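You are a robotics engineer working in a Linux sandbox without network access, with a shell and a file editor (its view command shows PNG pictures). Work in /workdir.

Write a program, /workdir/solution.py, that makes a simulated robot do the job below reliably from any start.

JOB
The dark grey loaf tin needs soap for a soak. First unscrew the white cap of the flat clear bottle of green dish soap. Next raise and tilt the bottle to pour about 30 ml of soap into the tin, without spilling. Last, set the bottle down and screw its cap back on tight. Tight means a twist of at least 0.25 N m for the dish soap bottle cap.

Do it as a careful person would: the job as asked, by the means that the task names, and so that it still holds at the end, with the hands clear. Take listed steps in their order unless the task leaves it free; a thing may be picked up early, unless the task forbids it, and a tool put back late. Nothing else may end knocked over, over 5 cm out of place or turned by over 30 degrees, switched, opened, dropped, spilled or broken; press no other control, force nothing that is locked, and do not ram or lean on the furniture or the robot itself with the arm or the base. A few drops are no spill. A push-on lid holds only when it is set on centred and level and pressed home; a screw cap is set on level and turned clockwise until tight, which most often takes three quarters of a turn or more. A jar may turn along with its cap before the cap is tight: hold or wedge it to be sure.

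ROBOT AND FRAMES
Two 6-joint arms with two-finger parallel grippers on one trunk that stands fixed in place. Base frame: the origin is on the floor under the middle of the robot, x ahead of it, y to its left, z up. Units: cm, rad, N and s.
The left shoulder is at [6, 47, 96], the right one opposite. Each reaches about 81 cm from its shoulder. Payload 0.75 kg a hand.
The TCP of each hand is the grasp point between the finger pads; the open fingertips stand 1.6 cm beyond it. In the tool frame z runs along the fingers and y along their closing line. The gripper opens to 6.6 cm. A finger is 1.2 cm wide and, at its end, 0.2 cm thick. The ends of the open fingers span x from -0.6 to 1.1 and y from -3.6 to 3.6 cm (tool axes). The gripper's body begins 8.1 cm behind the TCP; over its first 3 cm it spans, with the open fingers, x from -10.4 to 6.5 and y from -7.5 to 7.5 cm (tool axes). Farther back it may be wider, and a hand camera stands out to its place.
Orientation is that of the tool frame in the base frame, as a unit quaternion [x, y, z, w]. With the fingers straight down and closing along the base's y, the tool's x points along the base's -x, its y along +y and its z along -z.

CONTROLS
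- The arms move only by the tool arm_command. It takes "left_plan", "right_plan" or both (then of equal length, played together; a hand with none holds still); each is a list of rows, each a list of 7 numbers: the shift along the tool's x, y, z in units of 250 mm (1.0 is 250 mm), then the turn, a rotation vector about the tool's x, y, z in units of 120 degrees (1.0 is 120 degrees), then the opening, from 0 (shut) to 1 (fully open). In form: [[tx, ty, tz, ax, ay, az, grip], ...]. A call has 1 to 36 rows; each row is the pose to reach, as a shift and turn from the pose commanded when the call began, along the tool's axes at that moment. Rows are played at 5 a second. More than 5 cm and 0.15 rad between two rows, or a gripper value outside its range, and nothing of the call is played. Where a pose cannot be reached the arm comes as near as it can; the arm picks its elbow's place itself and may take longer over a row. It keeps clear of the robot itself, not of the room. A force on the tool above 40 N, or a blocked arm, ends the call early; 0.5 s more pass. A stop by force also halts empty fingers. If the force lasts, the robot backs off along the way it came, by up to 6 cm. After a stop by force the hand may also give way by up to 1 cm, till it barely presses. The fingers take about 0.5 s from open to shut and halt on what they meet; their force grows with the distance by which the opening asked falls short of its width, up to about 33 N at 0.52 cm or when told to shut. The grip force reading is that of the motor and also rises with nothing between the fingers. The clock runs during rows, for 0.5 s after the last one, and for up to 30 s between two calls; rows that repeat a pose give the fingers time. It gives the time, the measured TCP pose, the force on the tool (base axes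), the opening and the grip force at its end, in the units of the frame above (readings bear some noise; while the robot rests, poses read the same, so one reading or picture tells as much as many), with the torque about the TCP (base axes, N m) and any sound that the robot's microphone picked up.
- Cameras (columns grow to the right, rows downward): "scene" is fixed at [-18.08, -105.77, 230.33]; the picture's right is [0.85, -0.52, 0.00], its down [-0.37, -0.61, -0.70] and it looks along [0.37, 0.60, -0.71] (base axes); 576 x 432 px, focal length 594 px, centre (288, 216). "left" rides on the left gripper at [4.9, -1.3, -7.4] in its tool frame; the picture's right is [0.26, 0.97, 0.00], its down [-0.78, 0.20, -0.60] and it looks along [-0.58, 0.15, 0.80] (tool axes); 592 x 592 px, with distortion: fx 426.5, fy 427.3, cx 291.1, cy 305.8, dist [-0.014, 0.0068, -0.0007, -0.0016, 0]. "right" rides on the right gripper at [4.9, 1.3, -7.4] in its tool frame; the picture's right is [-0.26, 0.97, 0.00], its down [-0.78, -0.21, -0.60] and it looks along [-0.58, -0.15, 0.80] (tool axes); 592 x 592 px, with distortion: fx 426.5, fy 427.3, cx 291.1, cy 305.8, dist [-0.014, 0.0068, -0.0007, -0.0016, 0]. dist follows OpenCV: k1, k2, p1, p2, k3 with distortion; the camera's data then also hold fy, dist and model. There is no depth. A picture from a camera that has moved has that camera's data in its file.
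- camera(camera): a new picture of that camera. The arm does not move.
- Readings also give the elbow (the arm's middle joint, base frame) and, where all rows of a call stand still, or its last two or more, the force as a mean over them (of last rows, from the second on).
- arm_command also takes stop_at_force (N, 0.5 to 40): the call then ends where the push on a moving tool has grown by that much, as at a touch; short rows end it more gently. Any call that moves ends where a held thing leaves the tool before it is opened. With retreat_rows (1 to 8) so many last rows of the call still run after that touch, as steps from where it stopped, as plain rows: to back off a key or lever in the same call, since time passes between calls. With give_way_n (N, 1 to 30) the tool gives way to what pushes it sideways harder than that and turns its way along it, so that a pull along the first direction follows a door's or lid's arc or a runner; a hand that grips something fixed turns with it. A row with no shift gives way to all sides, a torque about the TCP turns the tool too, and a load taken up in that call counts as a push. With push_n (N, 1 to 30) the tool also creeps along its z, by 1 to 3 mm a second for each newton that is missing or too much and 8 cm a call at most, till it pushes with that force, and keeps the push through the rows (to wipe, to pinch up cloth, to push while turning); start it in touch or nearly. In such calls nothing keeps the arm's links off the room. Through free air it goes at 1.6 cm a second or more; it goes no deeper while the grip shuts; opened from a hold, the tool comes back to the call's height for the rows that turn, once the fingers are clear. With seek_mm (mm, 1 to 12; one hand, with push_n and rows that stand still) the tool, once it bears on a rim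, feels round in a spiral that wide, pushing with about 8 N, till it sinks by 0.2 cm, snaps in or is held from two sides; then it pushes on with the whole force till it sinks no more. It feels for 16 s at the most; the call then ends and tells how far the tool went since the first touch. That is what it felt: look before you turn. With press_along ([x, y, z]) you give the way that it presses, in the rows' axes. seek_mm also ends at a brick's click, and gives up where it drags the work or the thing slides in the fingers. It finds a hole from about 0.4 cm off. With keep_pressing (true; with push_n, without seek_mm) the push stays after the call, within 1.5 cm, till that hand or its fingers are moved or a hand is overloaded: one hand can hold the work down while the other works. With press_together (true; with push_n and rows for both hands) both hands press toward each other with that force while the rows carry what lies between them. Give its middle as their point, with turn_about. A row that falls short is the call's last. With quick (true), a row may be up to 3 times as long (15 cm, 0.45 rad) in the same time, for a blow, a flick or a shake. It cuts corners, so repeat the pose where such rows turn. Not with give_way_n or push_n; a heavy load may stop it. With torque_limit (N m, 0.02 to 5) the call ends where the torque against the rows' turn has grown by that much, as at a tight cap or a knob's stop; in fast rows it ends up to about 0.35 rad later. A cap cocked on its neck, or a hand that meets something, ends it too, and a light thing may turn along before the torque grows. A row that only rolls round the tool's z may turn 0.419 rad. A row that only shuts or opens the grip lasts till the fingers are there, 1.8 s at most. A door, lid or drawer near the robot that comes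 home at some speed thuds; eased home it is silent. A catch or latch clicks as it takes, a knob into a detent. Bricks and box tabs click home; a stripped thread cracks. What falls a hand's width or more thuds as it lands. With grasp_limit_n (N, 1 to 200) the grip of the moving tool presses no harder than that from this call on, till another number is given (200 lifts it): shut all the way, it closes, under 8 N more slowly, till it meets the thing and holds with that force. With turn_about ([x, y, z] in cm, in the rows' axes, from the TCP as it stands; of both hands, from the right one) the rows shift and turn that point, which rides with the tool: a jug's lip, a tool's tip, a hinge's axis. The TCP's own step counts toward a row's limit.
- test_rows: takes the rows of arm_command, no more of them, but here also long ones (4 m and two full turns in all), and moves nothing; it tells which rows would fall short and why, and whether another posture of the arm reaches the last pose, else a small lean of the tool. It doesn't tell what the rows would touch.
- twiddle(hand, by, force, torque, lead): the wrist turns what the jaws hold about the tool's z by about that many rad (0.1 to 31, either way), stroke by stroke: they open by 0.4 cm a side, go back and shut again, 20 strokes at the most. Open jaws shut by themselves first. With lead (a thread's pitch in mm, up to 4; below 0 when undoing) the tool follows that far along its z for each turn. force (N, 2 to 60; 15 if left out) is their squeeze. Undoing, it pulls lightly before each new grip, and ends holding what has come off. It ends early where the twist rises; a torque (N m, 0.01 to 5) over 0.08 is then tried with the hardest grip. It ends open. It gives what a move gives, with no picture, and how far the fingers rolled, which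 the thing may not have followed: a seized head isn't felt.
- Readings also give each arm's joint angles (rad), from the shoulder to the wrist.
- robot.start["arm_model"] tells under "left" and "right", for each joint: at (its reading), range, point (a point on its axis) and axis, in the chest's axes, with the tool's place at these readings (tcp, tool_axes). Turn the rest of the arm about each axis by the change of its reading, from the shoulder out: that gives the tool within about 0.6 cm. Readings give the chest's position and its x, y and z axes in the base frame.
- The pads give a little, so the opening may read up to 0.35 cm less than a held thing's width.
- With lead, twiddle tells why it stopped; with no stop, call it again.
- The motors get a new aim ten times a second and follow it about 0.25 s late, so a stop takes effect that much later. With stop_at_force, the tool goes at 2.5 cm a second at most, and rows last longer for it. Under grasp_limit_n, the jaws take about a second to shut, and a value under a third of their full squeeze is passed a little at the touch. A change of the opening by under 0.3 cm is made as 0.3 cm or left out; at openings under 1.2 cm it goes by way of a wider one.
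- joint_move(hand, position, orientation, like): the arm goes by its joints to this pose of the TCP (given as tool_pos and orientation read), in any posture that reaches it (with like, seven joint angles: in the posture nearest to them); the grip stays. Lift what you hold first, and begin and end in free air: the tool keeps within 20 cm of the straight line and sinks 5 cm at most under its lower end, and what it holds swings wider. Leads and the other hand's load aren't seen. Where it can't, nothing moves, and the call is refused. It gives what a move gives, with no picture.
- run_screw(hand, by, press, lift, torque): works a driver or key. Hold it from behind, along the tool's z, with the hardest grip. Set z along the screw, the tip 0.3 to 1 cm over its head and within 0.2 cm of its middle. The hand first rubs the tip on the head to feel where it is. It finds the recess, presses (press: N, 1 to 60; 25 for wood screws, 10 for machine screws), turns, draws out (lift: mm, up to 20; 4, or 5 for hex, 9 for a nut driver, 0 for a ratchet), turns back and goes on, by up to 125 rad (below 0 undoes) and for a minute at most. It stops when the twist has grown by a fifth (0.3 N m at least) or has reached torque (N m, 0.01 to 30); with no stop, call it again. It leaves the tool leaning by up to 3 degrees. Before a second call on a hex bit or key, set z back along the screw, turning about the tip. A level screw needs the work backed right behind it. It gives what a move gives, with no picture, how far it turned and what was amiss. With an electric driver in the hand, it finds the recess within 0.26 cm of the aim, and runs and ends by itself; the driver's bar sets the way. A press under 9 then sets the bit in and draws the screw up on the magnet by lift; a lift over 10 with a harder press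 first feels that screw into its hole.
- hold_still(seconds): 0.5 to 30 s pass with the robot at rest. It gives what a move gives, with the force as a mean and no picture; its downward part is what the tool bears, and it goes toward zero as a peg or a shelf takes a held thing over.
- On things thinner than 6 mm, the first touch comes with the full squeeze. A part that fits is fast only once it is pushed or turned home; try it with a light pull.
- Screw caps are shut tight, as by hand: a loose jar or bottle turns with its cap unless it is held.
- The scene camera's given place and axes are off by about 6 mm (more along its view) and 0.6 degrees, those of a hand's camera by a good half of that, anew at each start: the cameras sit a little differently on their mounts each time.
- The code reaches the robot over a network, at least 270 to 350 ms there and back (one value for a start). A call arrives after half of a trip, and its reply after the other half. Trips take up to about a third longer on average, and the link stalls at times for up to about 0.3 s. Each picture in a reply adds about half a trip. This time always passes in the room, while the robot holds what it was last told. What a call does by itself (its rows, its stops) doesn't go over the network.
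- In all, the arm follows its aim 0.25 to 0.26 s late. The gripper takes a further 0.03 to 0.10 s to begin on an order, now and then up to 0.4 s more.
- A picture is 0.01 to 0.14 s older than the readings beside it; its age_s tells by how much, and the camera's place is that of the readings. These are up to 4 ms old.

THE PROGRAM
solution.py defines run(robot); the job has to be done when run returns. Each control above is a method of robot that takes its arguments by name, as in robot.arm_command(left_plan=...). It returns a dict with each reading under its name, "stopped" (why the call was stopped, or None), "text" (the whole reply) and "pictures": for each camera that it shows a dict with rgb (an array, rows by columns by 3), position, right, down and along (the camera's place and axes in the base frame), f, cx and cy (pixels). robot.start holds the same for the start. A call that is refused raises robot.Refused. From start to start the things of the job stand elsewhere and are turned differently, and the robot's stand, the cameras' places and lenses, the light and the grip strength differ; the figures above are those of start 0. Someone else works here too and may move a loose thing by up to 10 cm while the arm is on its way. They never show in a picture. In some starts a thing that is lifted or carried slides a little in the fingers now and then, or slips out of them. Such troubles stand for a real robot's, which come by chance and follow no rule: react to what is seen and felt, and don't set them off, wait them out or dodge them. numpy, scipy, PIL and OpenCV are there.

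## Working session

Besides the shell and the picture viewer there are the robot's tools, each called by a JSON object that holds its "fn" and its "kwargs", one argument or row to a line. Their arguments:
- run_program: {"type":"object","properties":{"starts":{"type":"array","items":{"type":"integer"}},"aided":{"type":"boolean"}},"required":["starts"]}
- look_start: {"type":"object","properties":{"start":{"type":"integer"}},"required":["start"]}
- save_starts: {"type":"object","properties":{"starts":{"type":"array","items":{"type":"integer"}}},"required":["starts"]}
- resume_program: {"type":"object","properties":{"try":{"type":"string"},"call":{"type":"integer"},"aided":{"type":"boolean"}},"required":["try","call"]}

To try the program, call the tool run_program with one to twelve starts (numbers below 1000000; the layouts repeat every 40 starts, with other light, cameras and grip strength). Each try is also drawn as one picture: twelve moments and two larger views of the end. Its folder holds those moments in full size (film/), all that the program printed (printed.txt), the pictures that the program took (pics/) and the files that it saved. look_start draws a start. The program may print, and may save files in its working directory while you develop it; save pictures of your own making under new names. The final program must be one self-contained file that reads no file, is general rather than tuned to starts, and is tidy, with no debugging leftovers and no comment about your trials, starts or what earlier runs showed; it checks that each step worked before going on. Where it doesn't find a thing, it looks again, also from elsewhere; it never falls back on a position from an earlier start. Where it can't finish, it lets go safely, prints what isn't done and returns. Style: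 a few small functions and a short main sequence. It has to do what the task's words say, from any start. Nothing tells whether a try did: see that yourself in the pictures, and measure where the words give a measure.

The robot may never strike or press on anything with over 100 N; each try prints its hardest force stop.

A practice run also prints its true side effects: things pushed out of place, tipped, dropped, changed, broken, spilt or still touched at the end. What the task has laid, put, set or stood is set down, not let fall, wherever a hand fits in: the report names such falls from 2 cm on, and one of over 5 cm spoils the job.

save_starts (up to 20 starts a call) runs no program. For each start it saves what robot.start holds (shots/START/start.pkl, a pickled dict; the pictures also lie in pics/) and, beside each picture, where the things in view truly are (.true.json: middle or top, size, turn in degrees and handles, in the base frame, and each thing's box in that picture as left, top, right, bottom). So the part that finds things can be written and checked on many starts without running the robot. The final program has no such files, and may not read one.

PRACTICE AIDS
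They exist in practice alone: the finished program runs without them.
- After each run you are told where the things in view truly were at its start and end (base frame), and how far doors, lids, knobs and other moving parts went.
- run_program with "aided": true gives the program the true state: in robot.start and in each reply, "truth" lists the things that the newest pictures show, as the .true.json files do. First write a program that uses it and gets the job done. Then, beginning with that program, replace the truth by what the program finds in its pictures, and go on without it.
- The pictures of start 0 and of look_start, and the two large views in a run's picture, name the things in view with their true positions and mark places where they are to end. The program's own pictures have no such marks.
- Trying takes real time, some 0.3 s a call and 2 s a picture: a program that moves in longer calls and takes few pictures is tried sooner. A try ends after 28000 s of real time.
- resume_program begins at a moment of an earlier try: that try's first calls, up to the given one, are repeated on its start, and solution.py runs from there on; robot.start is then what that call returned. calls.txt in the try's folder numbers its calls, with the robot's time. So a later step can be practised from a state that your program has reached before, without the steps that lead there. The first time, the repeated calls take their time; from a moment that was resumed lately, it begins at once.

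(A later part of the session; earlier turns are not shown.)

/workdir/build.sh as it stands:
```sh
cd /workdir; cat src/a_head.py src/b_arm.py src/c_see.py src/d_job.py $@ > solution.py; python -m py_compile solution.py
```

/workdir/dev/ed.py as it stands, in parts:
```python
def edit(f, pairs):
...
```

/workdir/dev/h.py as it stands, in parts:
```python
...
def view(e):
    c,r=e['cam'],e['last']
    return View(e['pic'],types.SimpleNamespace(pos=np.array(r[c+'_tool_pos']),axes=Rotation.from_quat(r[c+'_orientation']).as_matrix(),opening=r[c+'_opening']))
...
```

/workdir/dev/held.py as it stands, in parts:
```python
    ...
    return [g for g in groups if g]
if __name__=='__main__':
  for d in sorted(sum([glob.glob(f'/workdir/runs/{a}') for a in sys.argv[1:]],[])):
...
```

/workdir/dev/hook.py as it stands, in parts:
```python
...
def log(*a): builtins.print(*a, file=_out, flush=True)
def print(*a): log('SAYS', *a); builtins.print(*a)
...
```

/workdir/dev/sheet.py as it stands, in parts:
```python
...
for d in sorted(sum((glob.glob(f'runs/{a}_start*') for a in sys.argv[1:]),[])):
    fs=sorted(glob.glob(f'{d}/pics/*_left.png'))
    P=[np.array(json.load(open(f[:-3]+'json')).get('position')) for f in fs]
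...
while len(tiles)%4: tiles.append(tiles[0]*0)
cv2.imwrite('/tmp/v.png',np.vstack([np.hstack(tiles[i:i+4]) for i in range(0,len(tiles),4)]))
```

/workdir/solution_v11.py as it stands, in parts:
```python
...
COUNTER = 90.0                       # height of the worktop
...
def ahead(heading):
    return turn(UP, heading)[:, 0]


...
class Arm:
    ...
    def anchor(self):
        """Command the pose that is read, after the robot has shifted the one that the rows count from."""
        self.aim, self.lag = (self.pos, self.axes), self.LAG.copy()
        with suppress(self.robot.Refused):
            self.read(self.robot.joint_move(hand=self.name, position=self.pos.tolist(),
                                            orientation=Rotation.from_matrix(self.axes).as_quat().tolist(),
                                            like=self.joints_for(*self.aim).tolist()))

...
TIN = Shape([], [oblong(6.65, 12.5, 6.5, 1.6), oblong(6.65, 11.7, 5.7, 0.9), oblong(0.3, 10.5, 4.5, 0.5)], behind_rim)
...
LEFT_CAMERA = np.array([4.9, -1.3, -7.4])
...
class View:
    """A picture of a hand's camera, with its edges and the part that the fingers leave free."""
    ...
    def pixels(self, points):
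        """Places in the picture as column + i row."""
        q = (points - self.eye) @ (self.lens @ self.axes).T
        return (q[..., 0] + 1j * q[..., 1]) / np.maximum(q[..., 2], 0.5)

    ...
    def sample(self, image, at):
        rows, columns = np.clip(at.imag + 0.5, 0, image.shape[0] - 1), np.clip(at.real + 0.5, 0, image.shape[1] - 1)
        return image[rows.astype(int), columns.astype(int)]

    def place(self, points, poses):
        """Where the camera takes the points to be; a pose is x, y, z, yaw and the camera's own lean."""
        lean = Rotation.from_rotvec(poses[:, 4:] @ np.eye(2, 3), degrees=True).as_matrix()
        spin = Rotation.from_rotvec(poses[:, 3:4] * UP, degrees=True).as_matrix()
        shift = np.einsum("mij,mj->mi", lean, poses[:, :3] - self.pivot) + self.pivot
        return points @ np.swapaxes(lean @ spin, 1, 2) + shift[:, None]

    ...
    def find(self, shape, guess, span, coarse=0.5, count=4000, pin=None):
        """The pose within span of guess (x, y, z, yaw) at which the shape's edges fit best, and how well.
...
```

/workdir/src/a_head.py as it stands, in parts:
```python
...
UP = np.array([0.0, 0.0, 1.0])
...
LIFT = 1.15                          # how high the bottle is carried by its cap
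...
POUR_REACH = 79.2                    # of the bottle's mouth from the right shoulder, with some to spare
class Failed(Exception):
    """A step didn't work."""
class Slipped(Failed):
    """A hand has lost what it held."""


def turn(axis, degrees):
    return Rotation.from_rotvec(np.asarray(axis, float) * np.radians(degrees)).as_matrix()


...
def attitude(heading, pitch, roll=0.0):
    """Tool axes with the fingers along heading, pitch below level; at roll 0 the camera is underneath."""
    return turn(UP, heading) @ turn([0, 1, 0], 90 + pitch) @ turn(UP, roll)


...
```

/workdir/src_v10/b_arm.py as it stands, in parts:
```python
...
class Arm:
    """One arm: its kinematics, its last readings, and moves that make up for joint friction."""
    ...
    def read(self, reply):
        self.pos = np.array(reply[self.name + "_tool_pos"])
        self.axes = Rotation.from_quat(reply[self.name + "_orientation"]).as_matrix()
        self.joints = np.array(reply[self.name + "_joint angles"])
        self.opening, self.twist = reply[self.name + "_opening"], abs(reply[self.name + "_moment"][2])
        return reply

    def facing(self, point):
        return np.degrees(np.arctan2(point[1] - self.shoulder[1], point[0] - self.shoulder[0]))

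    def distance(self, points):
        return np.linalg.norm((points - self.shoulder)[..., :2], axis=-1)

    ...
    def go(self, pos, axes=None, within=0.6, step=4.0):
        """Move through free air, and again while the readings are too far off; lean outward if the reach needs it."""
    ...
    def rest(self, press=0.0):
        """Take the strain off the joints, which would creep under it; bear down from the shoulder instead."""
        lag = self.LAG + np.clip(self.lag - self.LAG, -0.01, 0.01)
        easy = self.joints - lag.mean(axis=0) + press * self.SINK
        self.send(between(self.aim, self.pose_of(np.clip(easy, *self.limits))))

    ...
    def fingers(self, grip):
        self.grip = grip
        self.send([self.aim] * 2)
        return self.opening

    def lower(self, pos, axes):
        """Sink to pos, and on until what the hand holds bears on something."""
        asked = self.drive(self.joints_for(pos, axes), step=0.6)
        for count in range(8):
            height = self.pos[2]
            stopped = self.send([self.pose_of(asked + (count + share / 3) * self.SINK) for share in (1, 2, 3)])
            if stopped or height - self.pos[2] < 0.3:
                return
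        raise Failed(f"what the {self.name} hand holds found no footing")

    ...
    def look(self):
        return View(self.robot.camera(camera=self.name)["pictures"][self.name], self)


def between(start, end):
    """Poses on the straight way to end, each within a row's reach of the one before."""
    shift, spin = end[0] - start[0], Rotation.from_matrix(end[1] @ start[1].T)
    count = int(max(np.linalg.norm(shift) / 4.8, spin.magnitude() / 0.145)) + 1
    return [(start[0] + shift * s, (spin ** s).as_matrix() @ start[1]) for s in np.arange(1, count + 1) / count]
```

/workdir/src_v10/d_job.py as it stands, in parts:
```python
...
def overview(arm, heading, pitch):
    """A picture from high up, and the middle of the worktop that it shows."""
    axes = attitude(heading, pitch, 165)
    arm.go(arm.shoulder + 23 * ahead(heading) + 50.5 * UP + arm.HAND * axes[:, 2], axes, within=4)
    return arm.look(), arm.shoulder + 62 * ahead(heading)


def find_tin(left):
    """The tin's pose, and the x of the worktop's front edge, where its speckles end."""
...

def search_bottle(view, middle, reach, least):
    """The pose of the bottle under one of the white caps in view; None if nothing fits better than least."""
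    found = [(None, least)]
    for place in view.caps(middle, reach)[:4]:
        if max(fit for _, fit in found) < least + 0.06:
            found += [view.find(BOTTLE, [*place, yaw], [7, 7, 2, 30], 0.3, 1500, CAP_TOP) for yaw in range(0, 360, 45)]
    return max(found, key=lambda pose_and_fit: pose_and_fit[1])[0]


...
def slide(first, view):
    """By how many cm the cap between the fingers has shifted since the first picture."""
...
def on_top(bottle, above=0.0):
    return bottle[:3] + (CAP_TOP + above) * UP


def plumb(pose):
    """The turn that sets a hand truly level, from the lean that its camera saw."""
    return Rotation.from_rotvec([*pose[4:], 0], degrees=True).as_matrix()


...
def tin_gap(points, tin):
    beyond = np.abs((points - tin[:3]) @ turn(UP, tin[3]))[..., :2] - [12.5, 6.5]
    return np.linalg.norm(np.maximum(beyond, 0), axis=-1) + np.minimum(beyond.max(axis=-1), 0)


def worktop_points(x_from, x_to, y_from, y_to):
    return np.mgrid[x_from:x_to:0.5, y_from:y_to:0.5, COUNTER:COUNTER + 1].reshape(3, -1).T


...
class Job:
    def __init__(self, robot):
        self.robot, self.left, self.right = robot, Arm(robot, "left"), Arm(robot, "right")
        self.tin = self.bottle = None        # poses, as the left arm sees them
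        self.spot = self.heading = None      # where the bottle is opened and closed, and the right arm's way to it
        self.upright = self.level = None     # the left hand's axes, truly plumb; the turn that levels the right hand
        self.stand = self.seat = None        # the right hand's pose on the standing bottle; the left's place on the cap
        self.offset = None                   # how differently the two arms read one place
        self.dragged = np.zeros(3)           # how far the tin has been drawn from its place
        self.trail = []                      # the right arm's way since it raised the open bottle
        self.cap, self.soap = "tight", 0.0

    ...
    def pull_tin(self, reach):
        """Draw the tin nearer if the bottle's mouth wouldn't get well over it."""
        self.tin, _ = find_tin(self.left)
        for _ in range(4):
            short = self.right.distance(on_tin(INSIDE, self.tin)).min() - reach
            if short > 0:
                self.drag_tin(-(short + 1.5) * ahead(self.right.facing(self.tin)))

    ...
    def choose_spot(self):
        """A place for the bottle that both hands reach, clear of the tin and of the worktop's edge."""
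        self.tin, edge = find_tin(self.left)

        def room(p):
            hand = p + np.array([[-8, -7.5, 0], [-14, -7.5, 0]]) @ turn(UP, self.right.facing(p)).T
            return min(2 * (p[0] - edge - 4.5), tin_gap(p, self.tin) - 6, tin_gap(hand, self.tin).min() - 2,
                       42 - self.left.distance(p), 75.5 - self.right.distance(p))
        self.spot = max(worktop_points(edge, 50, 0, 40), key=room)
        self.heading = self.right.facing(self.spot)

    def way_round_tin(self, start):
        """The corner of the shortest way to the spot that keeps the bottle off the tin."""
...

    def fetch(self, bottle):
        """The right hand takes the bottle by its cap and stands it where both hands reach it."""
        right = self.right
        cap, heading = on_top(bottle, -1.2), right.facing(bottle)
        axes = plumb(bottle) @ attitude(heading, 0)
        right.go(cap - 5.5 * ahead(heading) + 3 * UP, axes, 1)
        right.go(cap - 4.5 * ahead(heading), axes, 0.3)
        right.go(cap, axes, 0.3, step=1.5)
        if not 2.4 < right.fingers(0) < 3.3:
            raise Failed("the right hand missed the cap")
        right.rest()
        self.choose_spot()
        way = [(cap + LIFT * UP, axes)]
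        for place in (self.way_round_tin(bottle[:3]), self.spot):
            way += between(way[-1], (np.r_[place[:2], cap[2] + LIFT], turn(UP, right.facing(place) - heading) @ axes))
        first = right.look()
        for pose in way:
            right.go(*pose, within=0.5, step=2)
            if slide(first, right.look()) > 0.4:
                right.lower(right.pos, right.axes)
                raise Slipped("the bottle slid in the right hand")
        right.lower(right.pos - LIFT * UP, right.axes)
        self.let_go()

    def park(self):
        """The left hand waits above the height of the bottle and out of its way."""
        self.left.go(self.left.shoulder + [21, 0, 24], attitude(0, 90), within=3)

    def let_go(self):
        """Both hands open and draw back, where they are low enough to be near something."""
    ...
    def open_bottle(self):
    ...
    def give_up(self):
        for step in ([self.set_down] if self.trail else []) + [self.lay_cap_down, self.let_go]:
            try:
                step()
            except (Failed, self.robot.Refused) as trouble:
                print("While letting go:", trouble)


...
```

View /workdir/runs/068_start257/film.png

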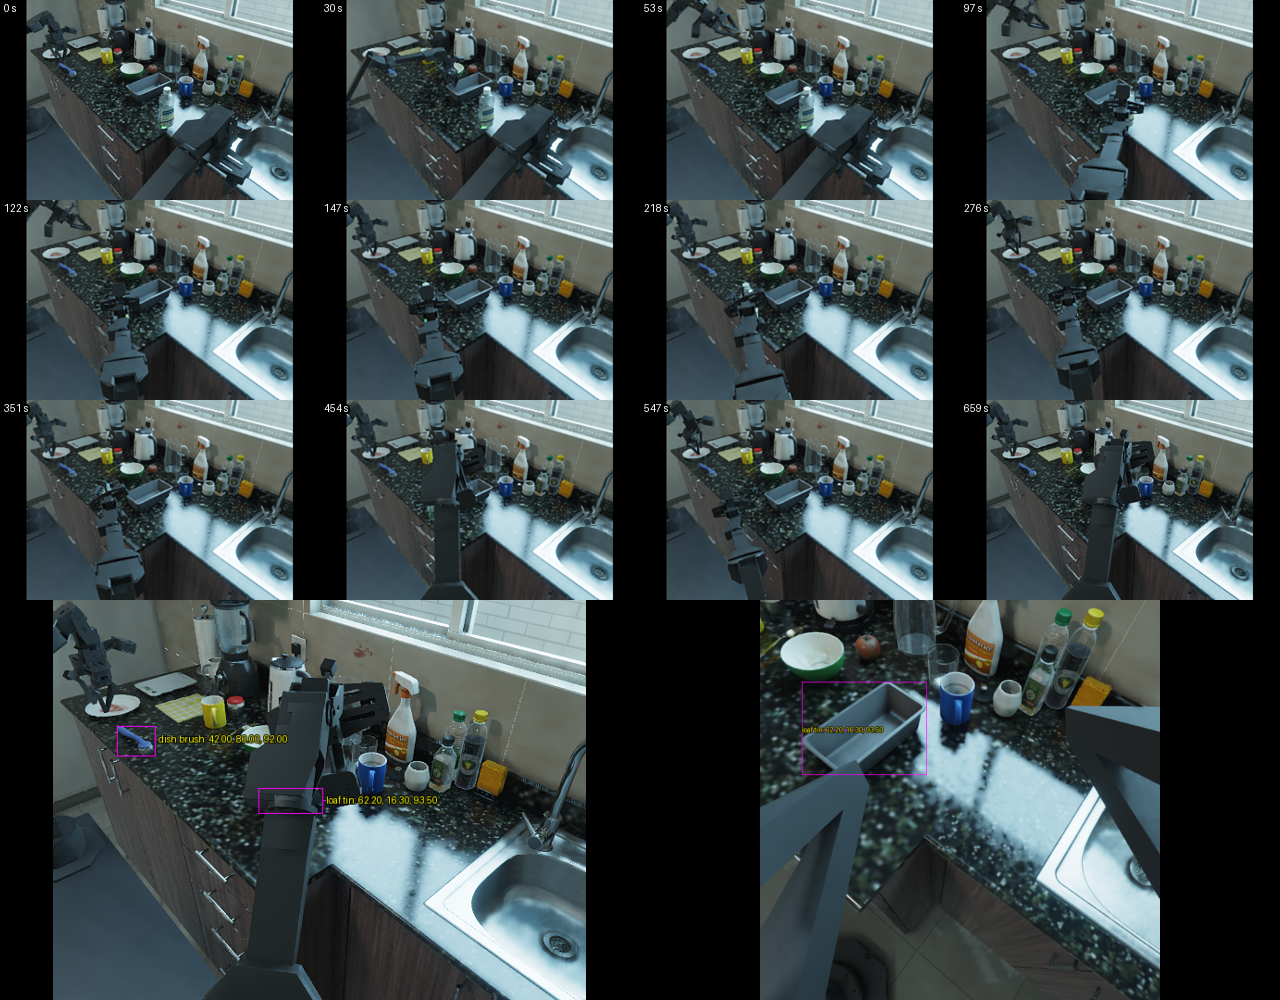

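```bash
cd /workdir && cat > dev/edge2.py <<'E'
import sys,json,glob,types,cv2,numpy as np
sys.path.insert(0,'/workdir')
from solution_v11 import *
def load(f):
    d=json.load(open(f[:-3]+'json')); d['rgb']=cv2.imread(f)[...,::-1]
    C=np.array([d['right'],d['down'],d['along']]); T=np.array([[.26,.97,0],[-.78,.20,-.60],[-.58,.15,.80]])
    u,_,vt=np.linalg.svd(C.T@T); R=u@vt
    return View(d,types.SimpleNamespace(axes=R,pos=np.array(d['position'])-R@LEFT_CAMERA,opening=6.6))
def edge(view):
    middle=np.array([6,47,96.])+62*ahead(-35)
    tin,fit=view.find(TIN,[*middle[:2],COUNTER,0],[22,25,1.5,100],0.8,30000)
    x,y=np.mgrid[45:23.5:-0.25,0:28:0.125]
    at=view.pixels(view.place(np.dstack([x,y,0*x]).reshape(-1,3),tin[None]*[0,0,1,0,1,1]))
    grey=np.log(view.sample(view.rgb,at.reshape(x.shape)).mean(axis=2)+10)
    grain=np.median(np.abs(ndimage.gaussian_filter1d(grey,1.5)-ndimage.gaussian_filter1d(grey,4)),axis=1)
    k=np.argmax(np.cumsum(grain-0.45*np.percentile(grain,80)))
    return x[k,0],fit,at.reshape(x.shape),k
if __name__=='__main__':
    tiles=[]
    for n in ('004','030','049','116','157','199'):
        v=load(f'runs/068_start257/pics/{n}_left.png'); e,fit,at,k=edge(v); print(n,'edge',e,'fit %.2f'%fit)
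        im=np.ascontiguousarray(v.rgb[...,::-1].astype(np.uint8))
        for line,c in ((at[0],(0,255,0)),(at[-1],(0,255,0)),(at[:,0],(0,255,0)),(at[:,-1],(0,255,0)),(at[k],(0,0,255))):
            cv2.polylines(im,[np.c_[line.real,line.imag].astype(np.int32)],False,c,2)
        im=cv2.resize(im,(360,360),interpolation=cv2.INTER_AREA); cv2.putText(im,f'{n}: {e}',(5,20),0,.6,(0,0,255),2)
        if n in ('004','049','199'): tiles.append(im)
    cv2.imwrite('/tmp/v.png',np.hstack(tiles))
E
python dev/edge2.py
```

```text
004 edge 33.25 fit 0.82
030 edge 32.75 fit 0.79
049 edge 33.25 fit 0.80
116 edge 32.5 fit 0.78
157 edge 32.25 fit 0.79
199 edge 25.0 fit 0.79
```

View /tmp/v.png

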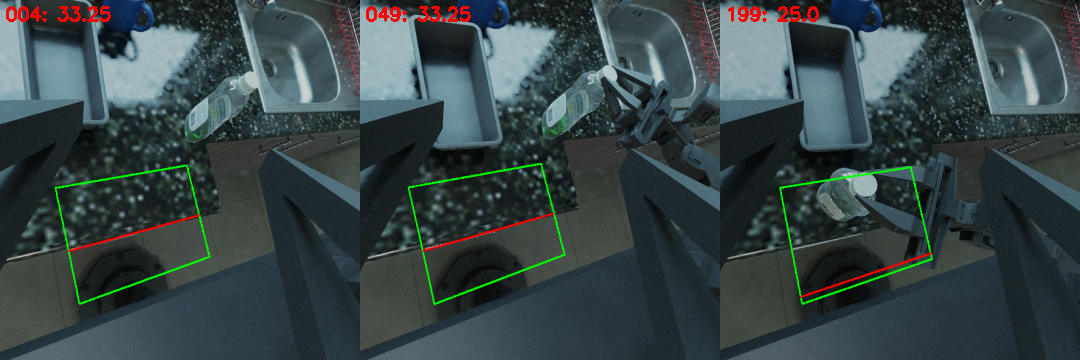

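```bash
cd /workdir && cat > dev/edge3.py <<'E'
import sys; sys.path.insert(0,'dev')
from edge2 import *
from multiprocessing import Pool
def one(d):
    fs=[f for f in sorted(glob.glob(d+'/pics/*_left.png'))[1:] if json.load(open(f[:-3]+'json'))['position'][2]>140]
    l=int(d[-3:])%40; true={0:30,3:30,19:30,16:35,17:35}.get(l,25)
    return int(d[-3:]),true,[edge(load(f))[0]-true for f in fs[:2]]
if __name__=='__main__':
    with Pool(4) as p: R=p.map(one,sorted(glob.glob('runs/06[35678]_start*')))
    for t in (25,30,35): print(t,'first',[float(r[2][0]) for r in R if r[1]==t],'\n   second',[float(r[2][1]) for r in R if r[1]==t])
E
OMP_NUM_THREADS=1 python dev/edge3.py; grep -n "find_tin" src/*.py dev/hook.py | cut -c1-150
```

```text
25 first [-1.0, -0.75, 1.5, -0.75, 0.5, 0.5, -1.25, -1.25, 0.0, -0.5, -0.25, -1.25, -0.75, 2.0, -1.25, -0.25, -1.25, -1.25, -1.25, 0.25, -0.5, 0.75, -1.25, 0.0, 0.5, 1.5, -0.25, -1.25, 0.0, 0.75, 0.0, 0.75, 1.5, -1.25, 0.5, 0.75, -1.25, 2.25, 1.0, 0.75, 1.25, 0.25] 
   second [-1.25, -1.25, 1.75, -0.5, -0.5, 0.0, -1.25, -1.25, 0.0, -0.25, -0.25, -1.25, 1.25, 1.75, -1.25, -1.25, -1.25, 0.0, -1.0, 0.75, -0.75, -0.75, -1.25, 0.0, 0.5, 1.25, -0.5, -1.25, 0.5, 1.0, 0.5, 0.25, 2.5, -1.25, 0.5, 0.0, -1.25, 2.25, -0.5, 1.0, 1.0, 0.0]
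30 first [-0.5, -0.75, 2.0, 0.0] 
   second [-0.5, -0.25, 1.5, 0.25]
35 first [1.25, -0.5, 1.75, -1.75] 
   second [0.5, -0.5, 1.75, -2.25]
src/d_job.py:12:def find_tin(left):
src/d_job.py:173:        self.tin, _ = find_tin(left)
src/d_job.py:178:        self.tin, _ = find_tin(self.left)
src/d_job.py:188:                self.tin, _ = find_tin(self.left)
src/d_job.py:196:        self.tin, edge = find_tin(self.left)
src/d_job.py:400:            before, self.tin = self.tin, tin if fit > 0.5 else find_tin(self.left)[0]
```

```bash
cd /workdir && python - <<'E'
import sys; sys.path.insert(0,'dev')
from ed import edit
s=open('src/d_job.py').read()
a=s.index('def find_tin(left):'); b=s.index('def search_bottle(')
s=s[:a]+'''def find_tin(left):
    """The tin's pose, and the picture that shows it."""
    for heading, pitch in ((-35, 38), (-20, 34), (-50, 42), (-35, 30)):
        view, middle = overview(left, heading, pitch)
        tin, fit = view.find(TIN, [*middle[:2], COUNTER, 0], [22, 25, 1.5, 100], 0.8, 30000)
        if fit > 0.6:
            return tin, view
    raise Failed("the tin is not to be seen")


def front_edge(tin, view):
    """The x of the worktop's front edge, where its speckles end; no hand may be over it in the picture."""
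    x, y = np.mgrid[45:23.5:-0.25, 0:28:0.125]
    at = view.pixels(view.place(np.dstack([x, y, 0 * x]).reshape(-1, 3), tin[None] * [0, 0, 1, 0, 1, 1]))
    grey = np.log(view.sample(view.rgb, at.reshape(x.shape)).mean(axis=2) + 10)
    grain = np.median(np.abs(ndimage.gaussian_filter1d(grey, 1.5) - ndimage.gaussian_filter1d(grey, 4)), axis=1)
    return x[np.argmax(np.cumsum(grain - 0.45 * np.percentile(grain, 80))), 0]


'''+s[b:]
a=s.index('    def fetch(self, bottle):'); b=s.index('    def park(self):')
s=s[:a]+'''    def move_by_cap(self, way):
        """Carry the bottle low along the way and stand it at its end, or where it begins to slide."""
        right = self.right
        first = right.look()
        for pose in way:
            right.go(*pose, within=0.5, step=2)
            if slide(first, right.look()) > 0.4:
                right.lower(right.pos, right.axes)
                raise Slipped("the bottle slid in the right hand")
        right.lower(right.pos - LIFT * UP, right.axes)

    def fetch(self, bottle):
        """The right hand takes the bottle by its cap and stands it where both hands reach it."""
        right = self.right
        cap, heading = on_top(bottle, -1.2), right.facing(bottle)
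        axes = plumb(bottle) @ attitude(heading, 0)
        right.go(cap - 5.5 * ahead(heading) + 3 * UP, axes, 1)
        right.go(cap - 4.5 * ahead(heading), axes, 0.3)
        right.go(cap, axes, 0.3, step=1.5)
        if not 2.4 < right.fingers(0) < 3.3:
            raise Failed("the right hand missed the cap")
        right.rest()
        self.choose_spot()
        way = [(cap + LIFT * UP, axes)]
        for place in (self.way_round_tin(bottle[:3]), self.spot):
            way += between(way[-1], (np.r_[place[:2], cap[2] + LIFT], turn(UP, right.facing(place) - heading) @ axes))
        try:
            if np.linalg.norm((self.spot - cap)[:2]) > 2.5:
                self.move_by_cap(way)
        except Unsupported:
            self.edge = right.pos[0] + 2
            self.move_by_cap(way[::-1])
            raise
        self.let_go()

'''+s[b:]
open('src/d_job.py','w').write(s)
edit('src/d_job.py', [
("""        self.spot = self.heading = None ""","""        self.edge = None                     # x of the worktop's front edge
        self.spot = self.heading = None """),
("""        self.tin, _ = find_tin(self.left)
        for _ in range(4):
            short""","""        self.tin, view = find_tin(self.left)
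        self.edge = self.edge or front_edge(self.tin, view)
        for _ in range(4):
            short"""),
("self.tin, edge = find_tin(self.left)","self.tin, _ = find_tin(self.left)"),
("2 * (p[0] - edge - 4.5)","2 * (p[0] - self.edge - 4.5)"),
("worktop_points(edge, 50, 0, 40)","worktop_points(self.edge, 50, 0, 40)"),
("[self.lay_cap_down, self.let_go]:","[self.lay_cap_down, self.let_go, self.return_tin]:"),
])
edit('src/a_head.py', [('''    """A hand has lost what it held."""
''','''    """A hand has lost what it held."""


class Unsupported(Failed):
    """There is nothing under what a hand was to set down."""
''')])
edit('src/b_arm.py', [('raise Failed(f"what the {self.name} hand holds found no footing")','raise Unsupported(f"what the {self.name} hand holds found no footing")')])
E
cat > dev/t23.py <<'E'

def front_edge(tin, view): return 25.0
def _run(robot):
    job = Job(robot); job.pull_tin(POUR_REACH)
    def stop(): raise Failed('test stop')
    job.square_up = lambda: (log('   EDGE', job.edge, job.spot), setattr(job, 'cap', 'x'), stop())
    try: job.open_bottle()
    except Failed as t: print(t); job.give_up()
E
sh build.sh dev/hook.py dev/t23.py; awk 'length>120' src/*.py | wc -l
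```

```text
0
```

{"fn": "run_program", "kwargs": {
  "starts": [217,256],
  "aided": true
}}

```text
start 217: the program ran to its end; ended at 375 s after 175 calls; force stops 0; side effects: none; picture: runs/069_start217/film.png
truly, at the start (base frame, cm): dish soap bottle middle [55.1, -4.9, 100.7], turned -15.0 degrees; loaf tin middle [67.1, 22.0, 93.5], turned -3.0 degrees; dish brush middle [42.0, 80.0, 92.0], turned -90.0 degrees
truly, at the end (base frame, cm): dish soap bottle middle [37.7, 22.6, 100.7], turned 9.0 degrees; loaf tin middle [66.0, 21.6, 93.5], turned -2.0 degrees; dish soap bottle cap middle [37.7, 22.6, 110.8], turned 9.0 degrees; dish brush middle [42.0, 80.0, 92.0], turned -90.0 degrees
truly, parts that move: top drawer slides from 0 (shut) to 420 (open) mm: 0 at the start, 0 to 0 on the way, 0 at the end; second drawer slides from 0 (shut) to 420 (open) mm: 0 at the start, 0 to 0 on the way, 0 at the end; kettle switch turns from 0 (shut) to 14 (open) degrees: 0 at the start, 0 to 0 on the way, 0 at the end
Beginning again: what the right hand holds found no footing
test stop

start 256: the program ran to its end; ended at 131 s after 63 calls; force stops 0; side effects: dish soap tipped; picture: runs/069_start256/film.png
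truly, at the start (base frame, cm): dish soap bottle middle [69.1, -11.8, 100.7], turned -27.0 degrees; loaf tin middle [62.3, 14.7, 93.5], turned 73.0 degrees; dish brush middle [42.0, 80.0, 92.0], turned -90.0 degrees
truly, at the end (base frame, cm): dish soap bottle middle [26.5, 10.0, 2.2], turned 18.0 degrees; loaf tin middle [62.3, 14.7, 93.5], turned 73.0 degrees; dish brush middle [42.0, 80.0, 92.0], turned -90.0 degrees
truly, parts that move: tap spout turns from 0 (shut) to -70 (open) degrees: 0 at the start, 0 to 0 on the way, 0 at the end; tap lever turns from 0 (shut) to 26 (open) degrees: 0 at the start, 0 to 0 on the way, 0 at the end; tap temperature collar turns from 0 (shut) to 88 (open) degrees: -0 at the start, -0 to -0 on the way, -0 at the end; top drawer slides from 0 (shut) to 420 (open) mm: 0 at the start, 0 to 0 on the way, 0 at the end
test stop
```

```bash
cd /workdir && grep -E "lower|withdraw|spot" runs/069_start256/out.txt | sed -E 's/q\[[^]]*\]//; s/<move_by_cap|<fetch|<open_bottle//g' | cut -c1-170 | head -8; sh build.sh; cp solution.py solution_v12.py; rm -rf src_v12; cp -r src src_v12
```

```text
17 60s l go<overview<find_tin<choose_spot [ 37.73  24.4  134.3 ] o6.59  F[ 2. -3.  8.] Mz0.09 TIN[62.3, 14.7, 93.5] y73 t0  
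18 PIC4 left overview<find_tin<choose_spot
   NOTE choose_spot spot=[32.  19.5 90. ] 
46 97s r lower [ 31.89  19.63 111.39] o2.66  F[0. 2. 5.] Mz0.0 B[34.0, 19.0, 101.0] y11 t1 C[33.9, 18.8, 111.1] y11 t1  
47 98s r lower [ 31.88  19.65 111.13] o2.66  F[0. 1. 5.] Mz0.0 B[34.0, 19.0, 100.7] y11 t1 C[33.9, 18.8, 110.8] y11 t1  
50 110s r rest<withdraw<let_go [ 31.89  19.64 111.14] o2.66  F[-3. -4. -2.] Mz-0.04 B[34.0, 19.0, 100.7] y11 t1 C[33.9, 18.8, 110.8] y11 t1  
51 112s r fingers<withdraw<let_go [ 31.99  19.61 111.17] o6.56  F[-2. -2. -2.] Mz-0.04 B[33.1, 19.2, 100.6] y11 t5 C[32.2, 19.1, 110.7] y11 t5  
52 114s r go<withdraw<let_go [ 29.71  12.91 110.81] o6.56  F[ 7. 16. -2.] Mz0.02 B[31.9, 15.8, 100.4] y11 t21 C[30.0, 12.7, 109.9] y11 t21  
```

```bash
cd /workdir && cat > dev/room.py <<'E'
import sys,glob,re,types,numpy as np
sys.path.insert(0,'/workdir')
from solution_v12 import *
T={0:(57.4,20.9,9,30),3:(58.3,18.2,-7,30),16:(62.3,14.7,73,35),17:(62.2,16.5,0,35),31:(50.5,10,115,25),24:(50.2,12.9,2,25),5:(52.6,16.6,-173,25),12:(52.7,21.6,174,25),32:(53.4,24.5,9,25),26:(51.5,20.3,-94,25),30:(50.7,25,-172,25),18:(52.1,14.4,15,25),19:(56.1,20.5,-170,30)}
L,R=[Arm.__new__(Arm) for _ in 'lr']; L.shoulder=np.array([6,47,96.]); R.shoulder=np.array([6,-47,96.])
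for l,(x,y,a,e) in T.items():
    tin=np.array([x,y,90,a,0,0]); out=[]
    for m in (4.5,5.5):
        def parts(p):
            hand=p+np.array([[-8,-7.5,0],[-14,-7.5,0]])@turn(UP,R.facing(p)).T
            return np.array([2*(p[0]-e-m),tin_gap(p,tin)-6,tin_gap(hand,tin).min()-2,42-L.distance(p),75.5-R.distance(p)])
        p=max(worktop_points(e,50,10,30),key=lambda p:parts(p).min()); out.append(f'margin {p[0]-e:.1f} y{p[1]} {np.round(parts(p),1)}')
    print(l,' | '.join(out))
E
python dev/room.py
```

```text
0 margin 5.5 y20.0 [2.  3.3 5.5 2.  2.3] | margin 6.5 y20.5 [2.  2.2 4.5 1.6 1.4]
3 margin 5.5 y20.0 [2.  4.3 5.  2.  2.3] | margin 6.5 y20.5 [2.  3.4 4.  1.6 1.4]
16 margin 4.5 y21.0 [ 0.  11.1  9.  -0.4 -0.3] | margin 5.0 y21.0 [-1.  10.7  8.6 -0.8 -0.5]
17 margin 4.5 y21.0 [ 0.   4.2  5.  -0.4 -0.3] | margin 5.0 y21.0 [-1.   3.7  4.6 -0.8 -0.5]
31 margin 6.0 y21.0 [3.  2.7 4.9 5.9 3.1] | margin 6.5 y16.5 [2.  2.1 6.7 2.2 7.1]
24 margin 5.5 y14.5 [2.  1.1 1.8 1.3 9.3] | margin 6.0 y14.5 [1.  0.6 1.4 1.  9.1]
5 margin 6.0 y17.0 [3.  2.9 4.2 2.9 6.8] | margin 6.5 y16.5 [2.  2.5 4.  2.2 7.1]
12 margin 6.0 y21.0 [3.  3.  5.  5.9 3.1] | margin 7.0 y21.5 [3.  2.1 4.1 5.6 2.2]
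32 margin 6.5 y19.0 [4.  4.  7.7 4.1 4.7] | margin 7.5 y18.5 [4.  3.1 7.7 3.1 4.8]
26 margin 7.0 y19.5 [5.  6.9 6.1 4.2 4.1] | margin 7.5 y19.5 [4.  6.4 5.7 3.8 3.9]
30 margin 6.0 y16.5 [3.  2.2 9.3 2.6 7.3] | margin 6.5 y16.0 [2.  1.8 9.7 1.9 7.5]
18 margin 6.0 y21.5 [3.  2.4 2.5 6.3 2.6] | margin 6.5 y21.5 [2.  2.  2.1 5.9 2.4]
19 margin 5.5 y20.0 [2.  1.9 4.2 2.  2.3] | margin 6.0 y19.5 [1.  1.5 4.1 1.3 2.5]
```

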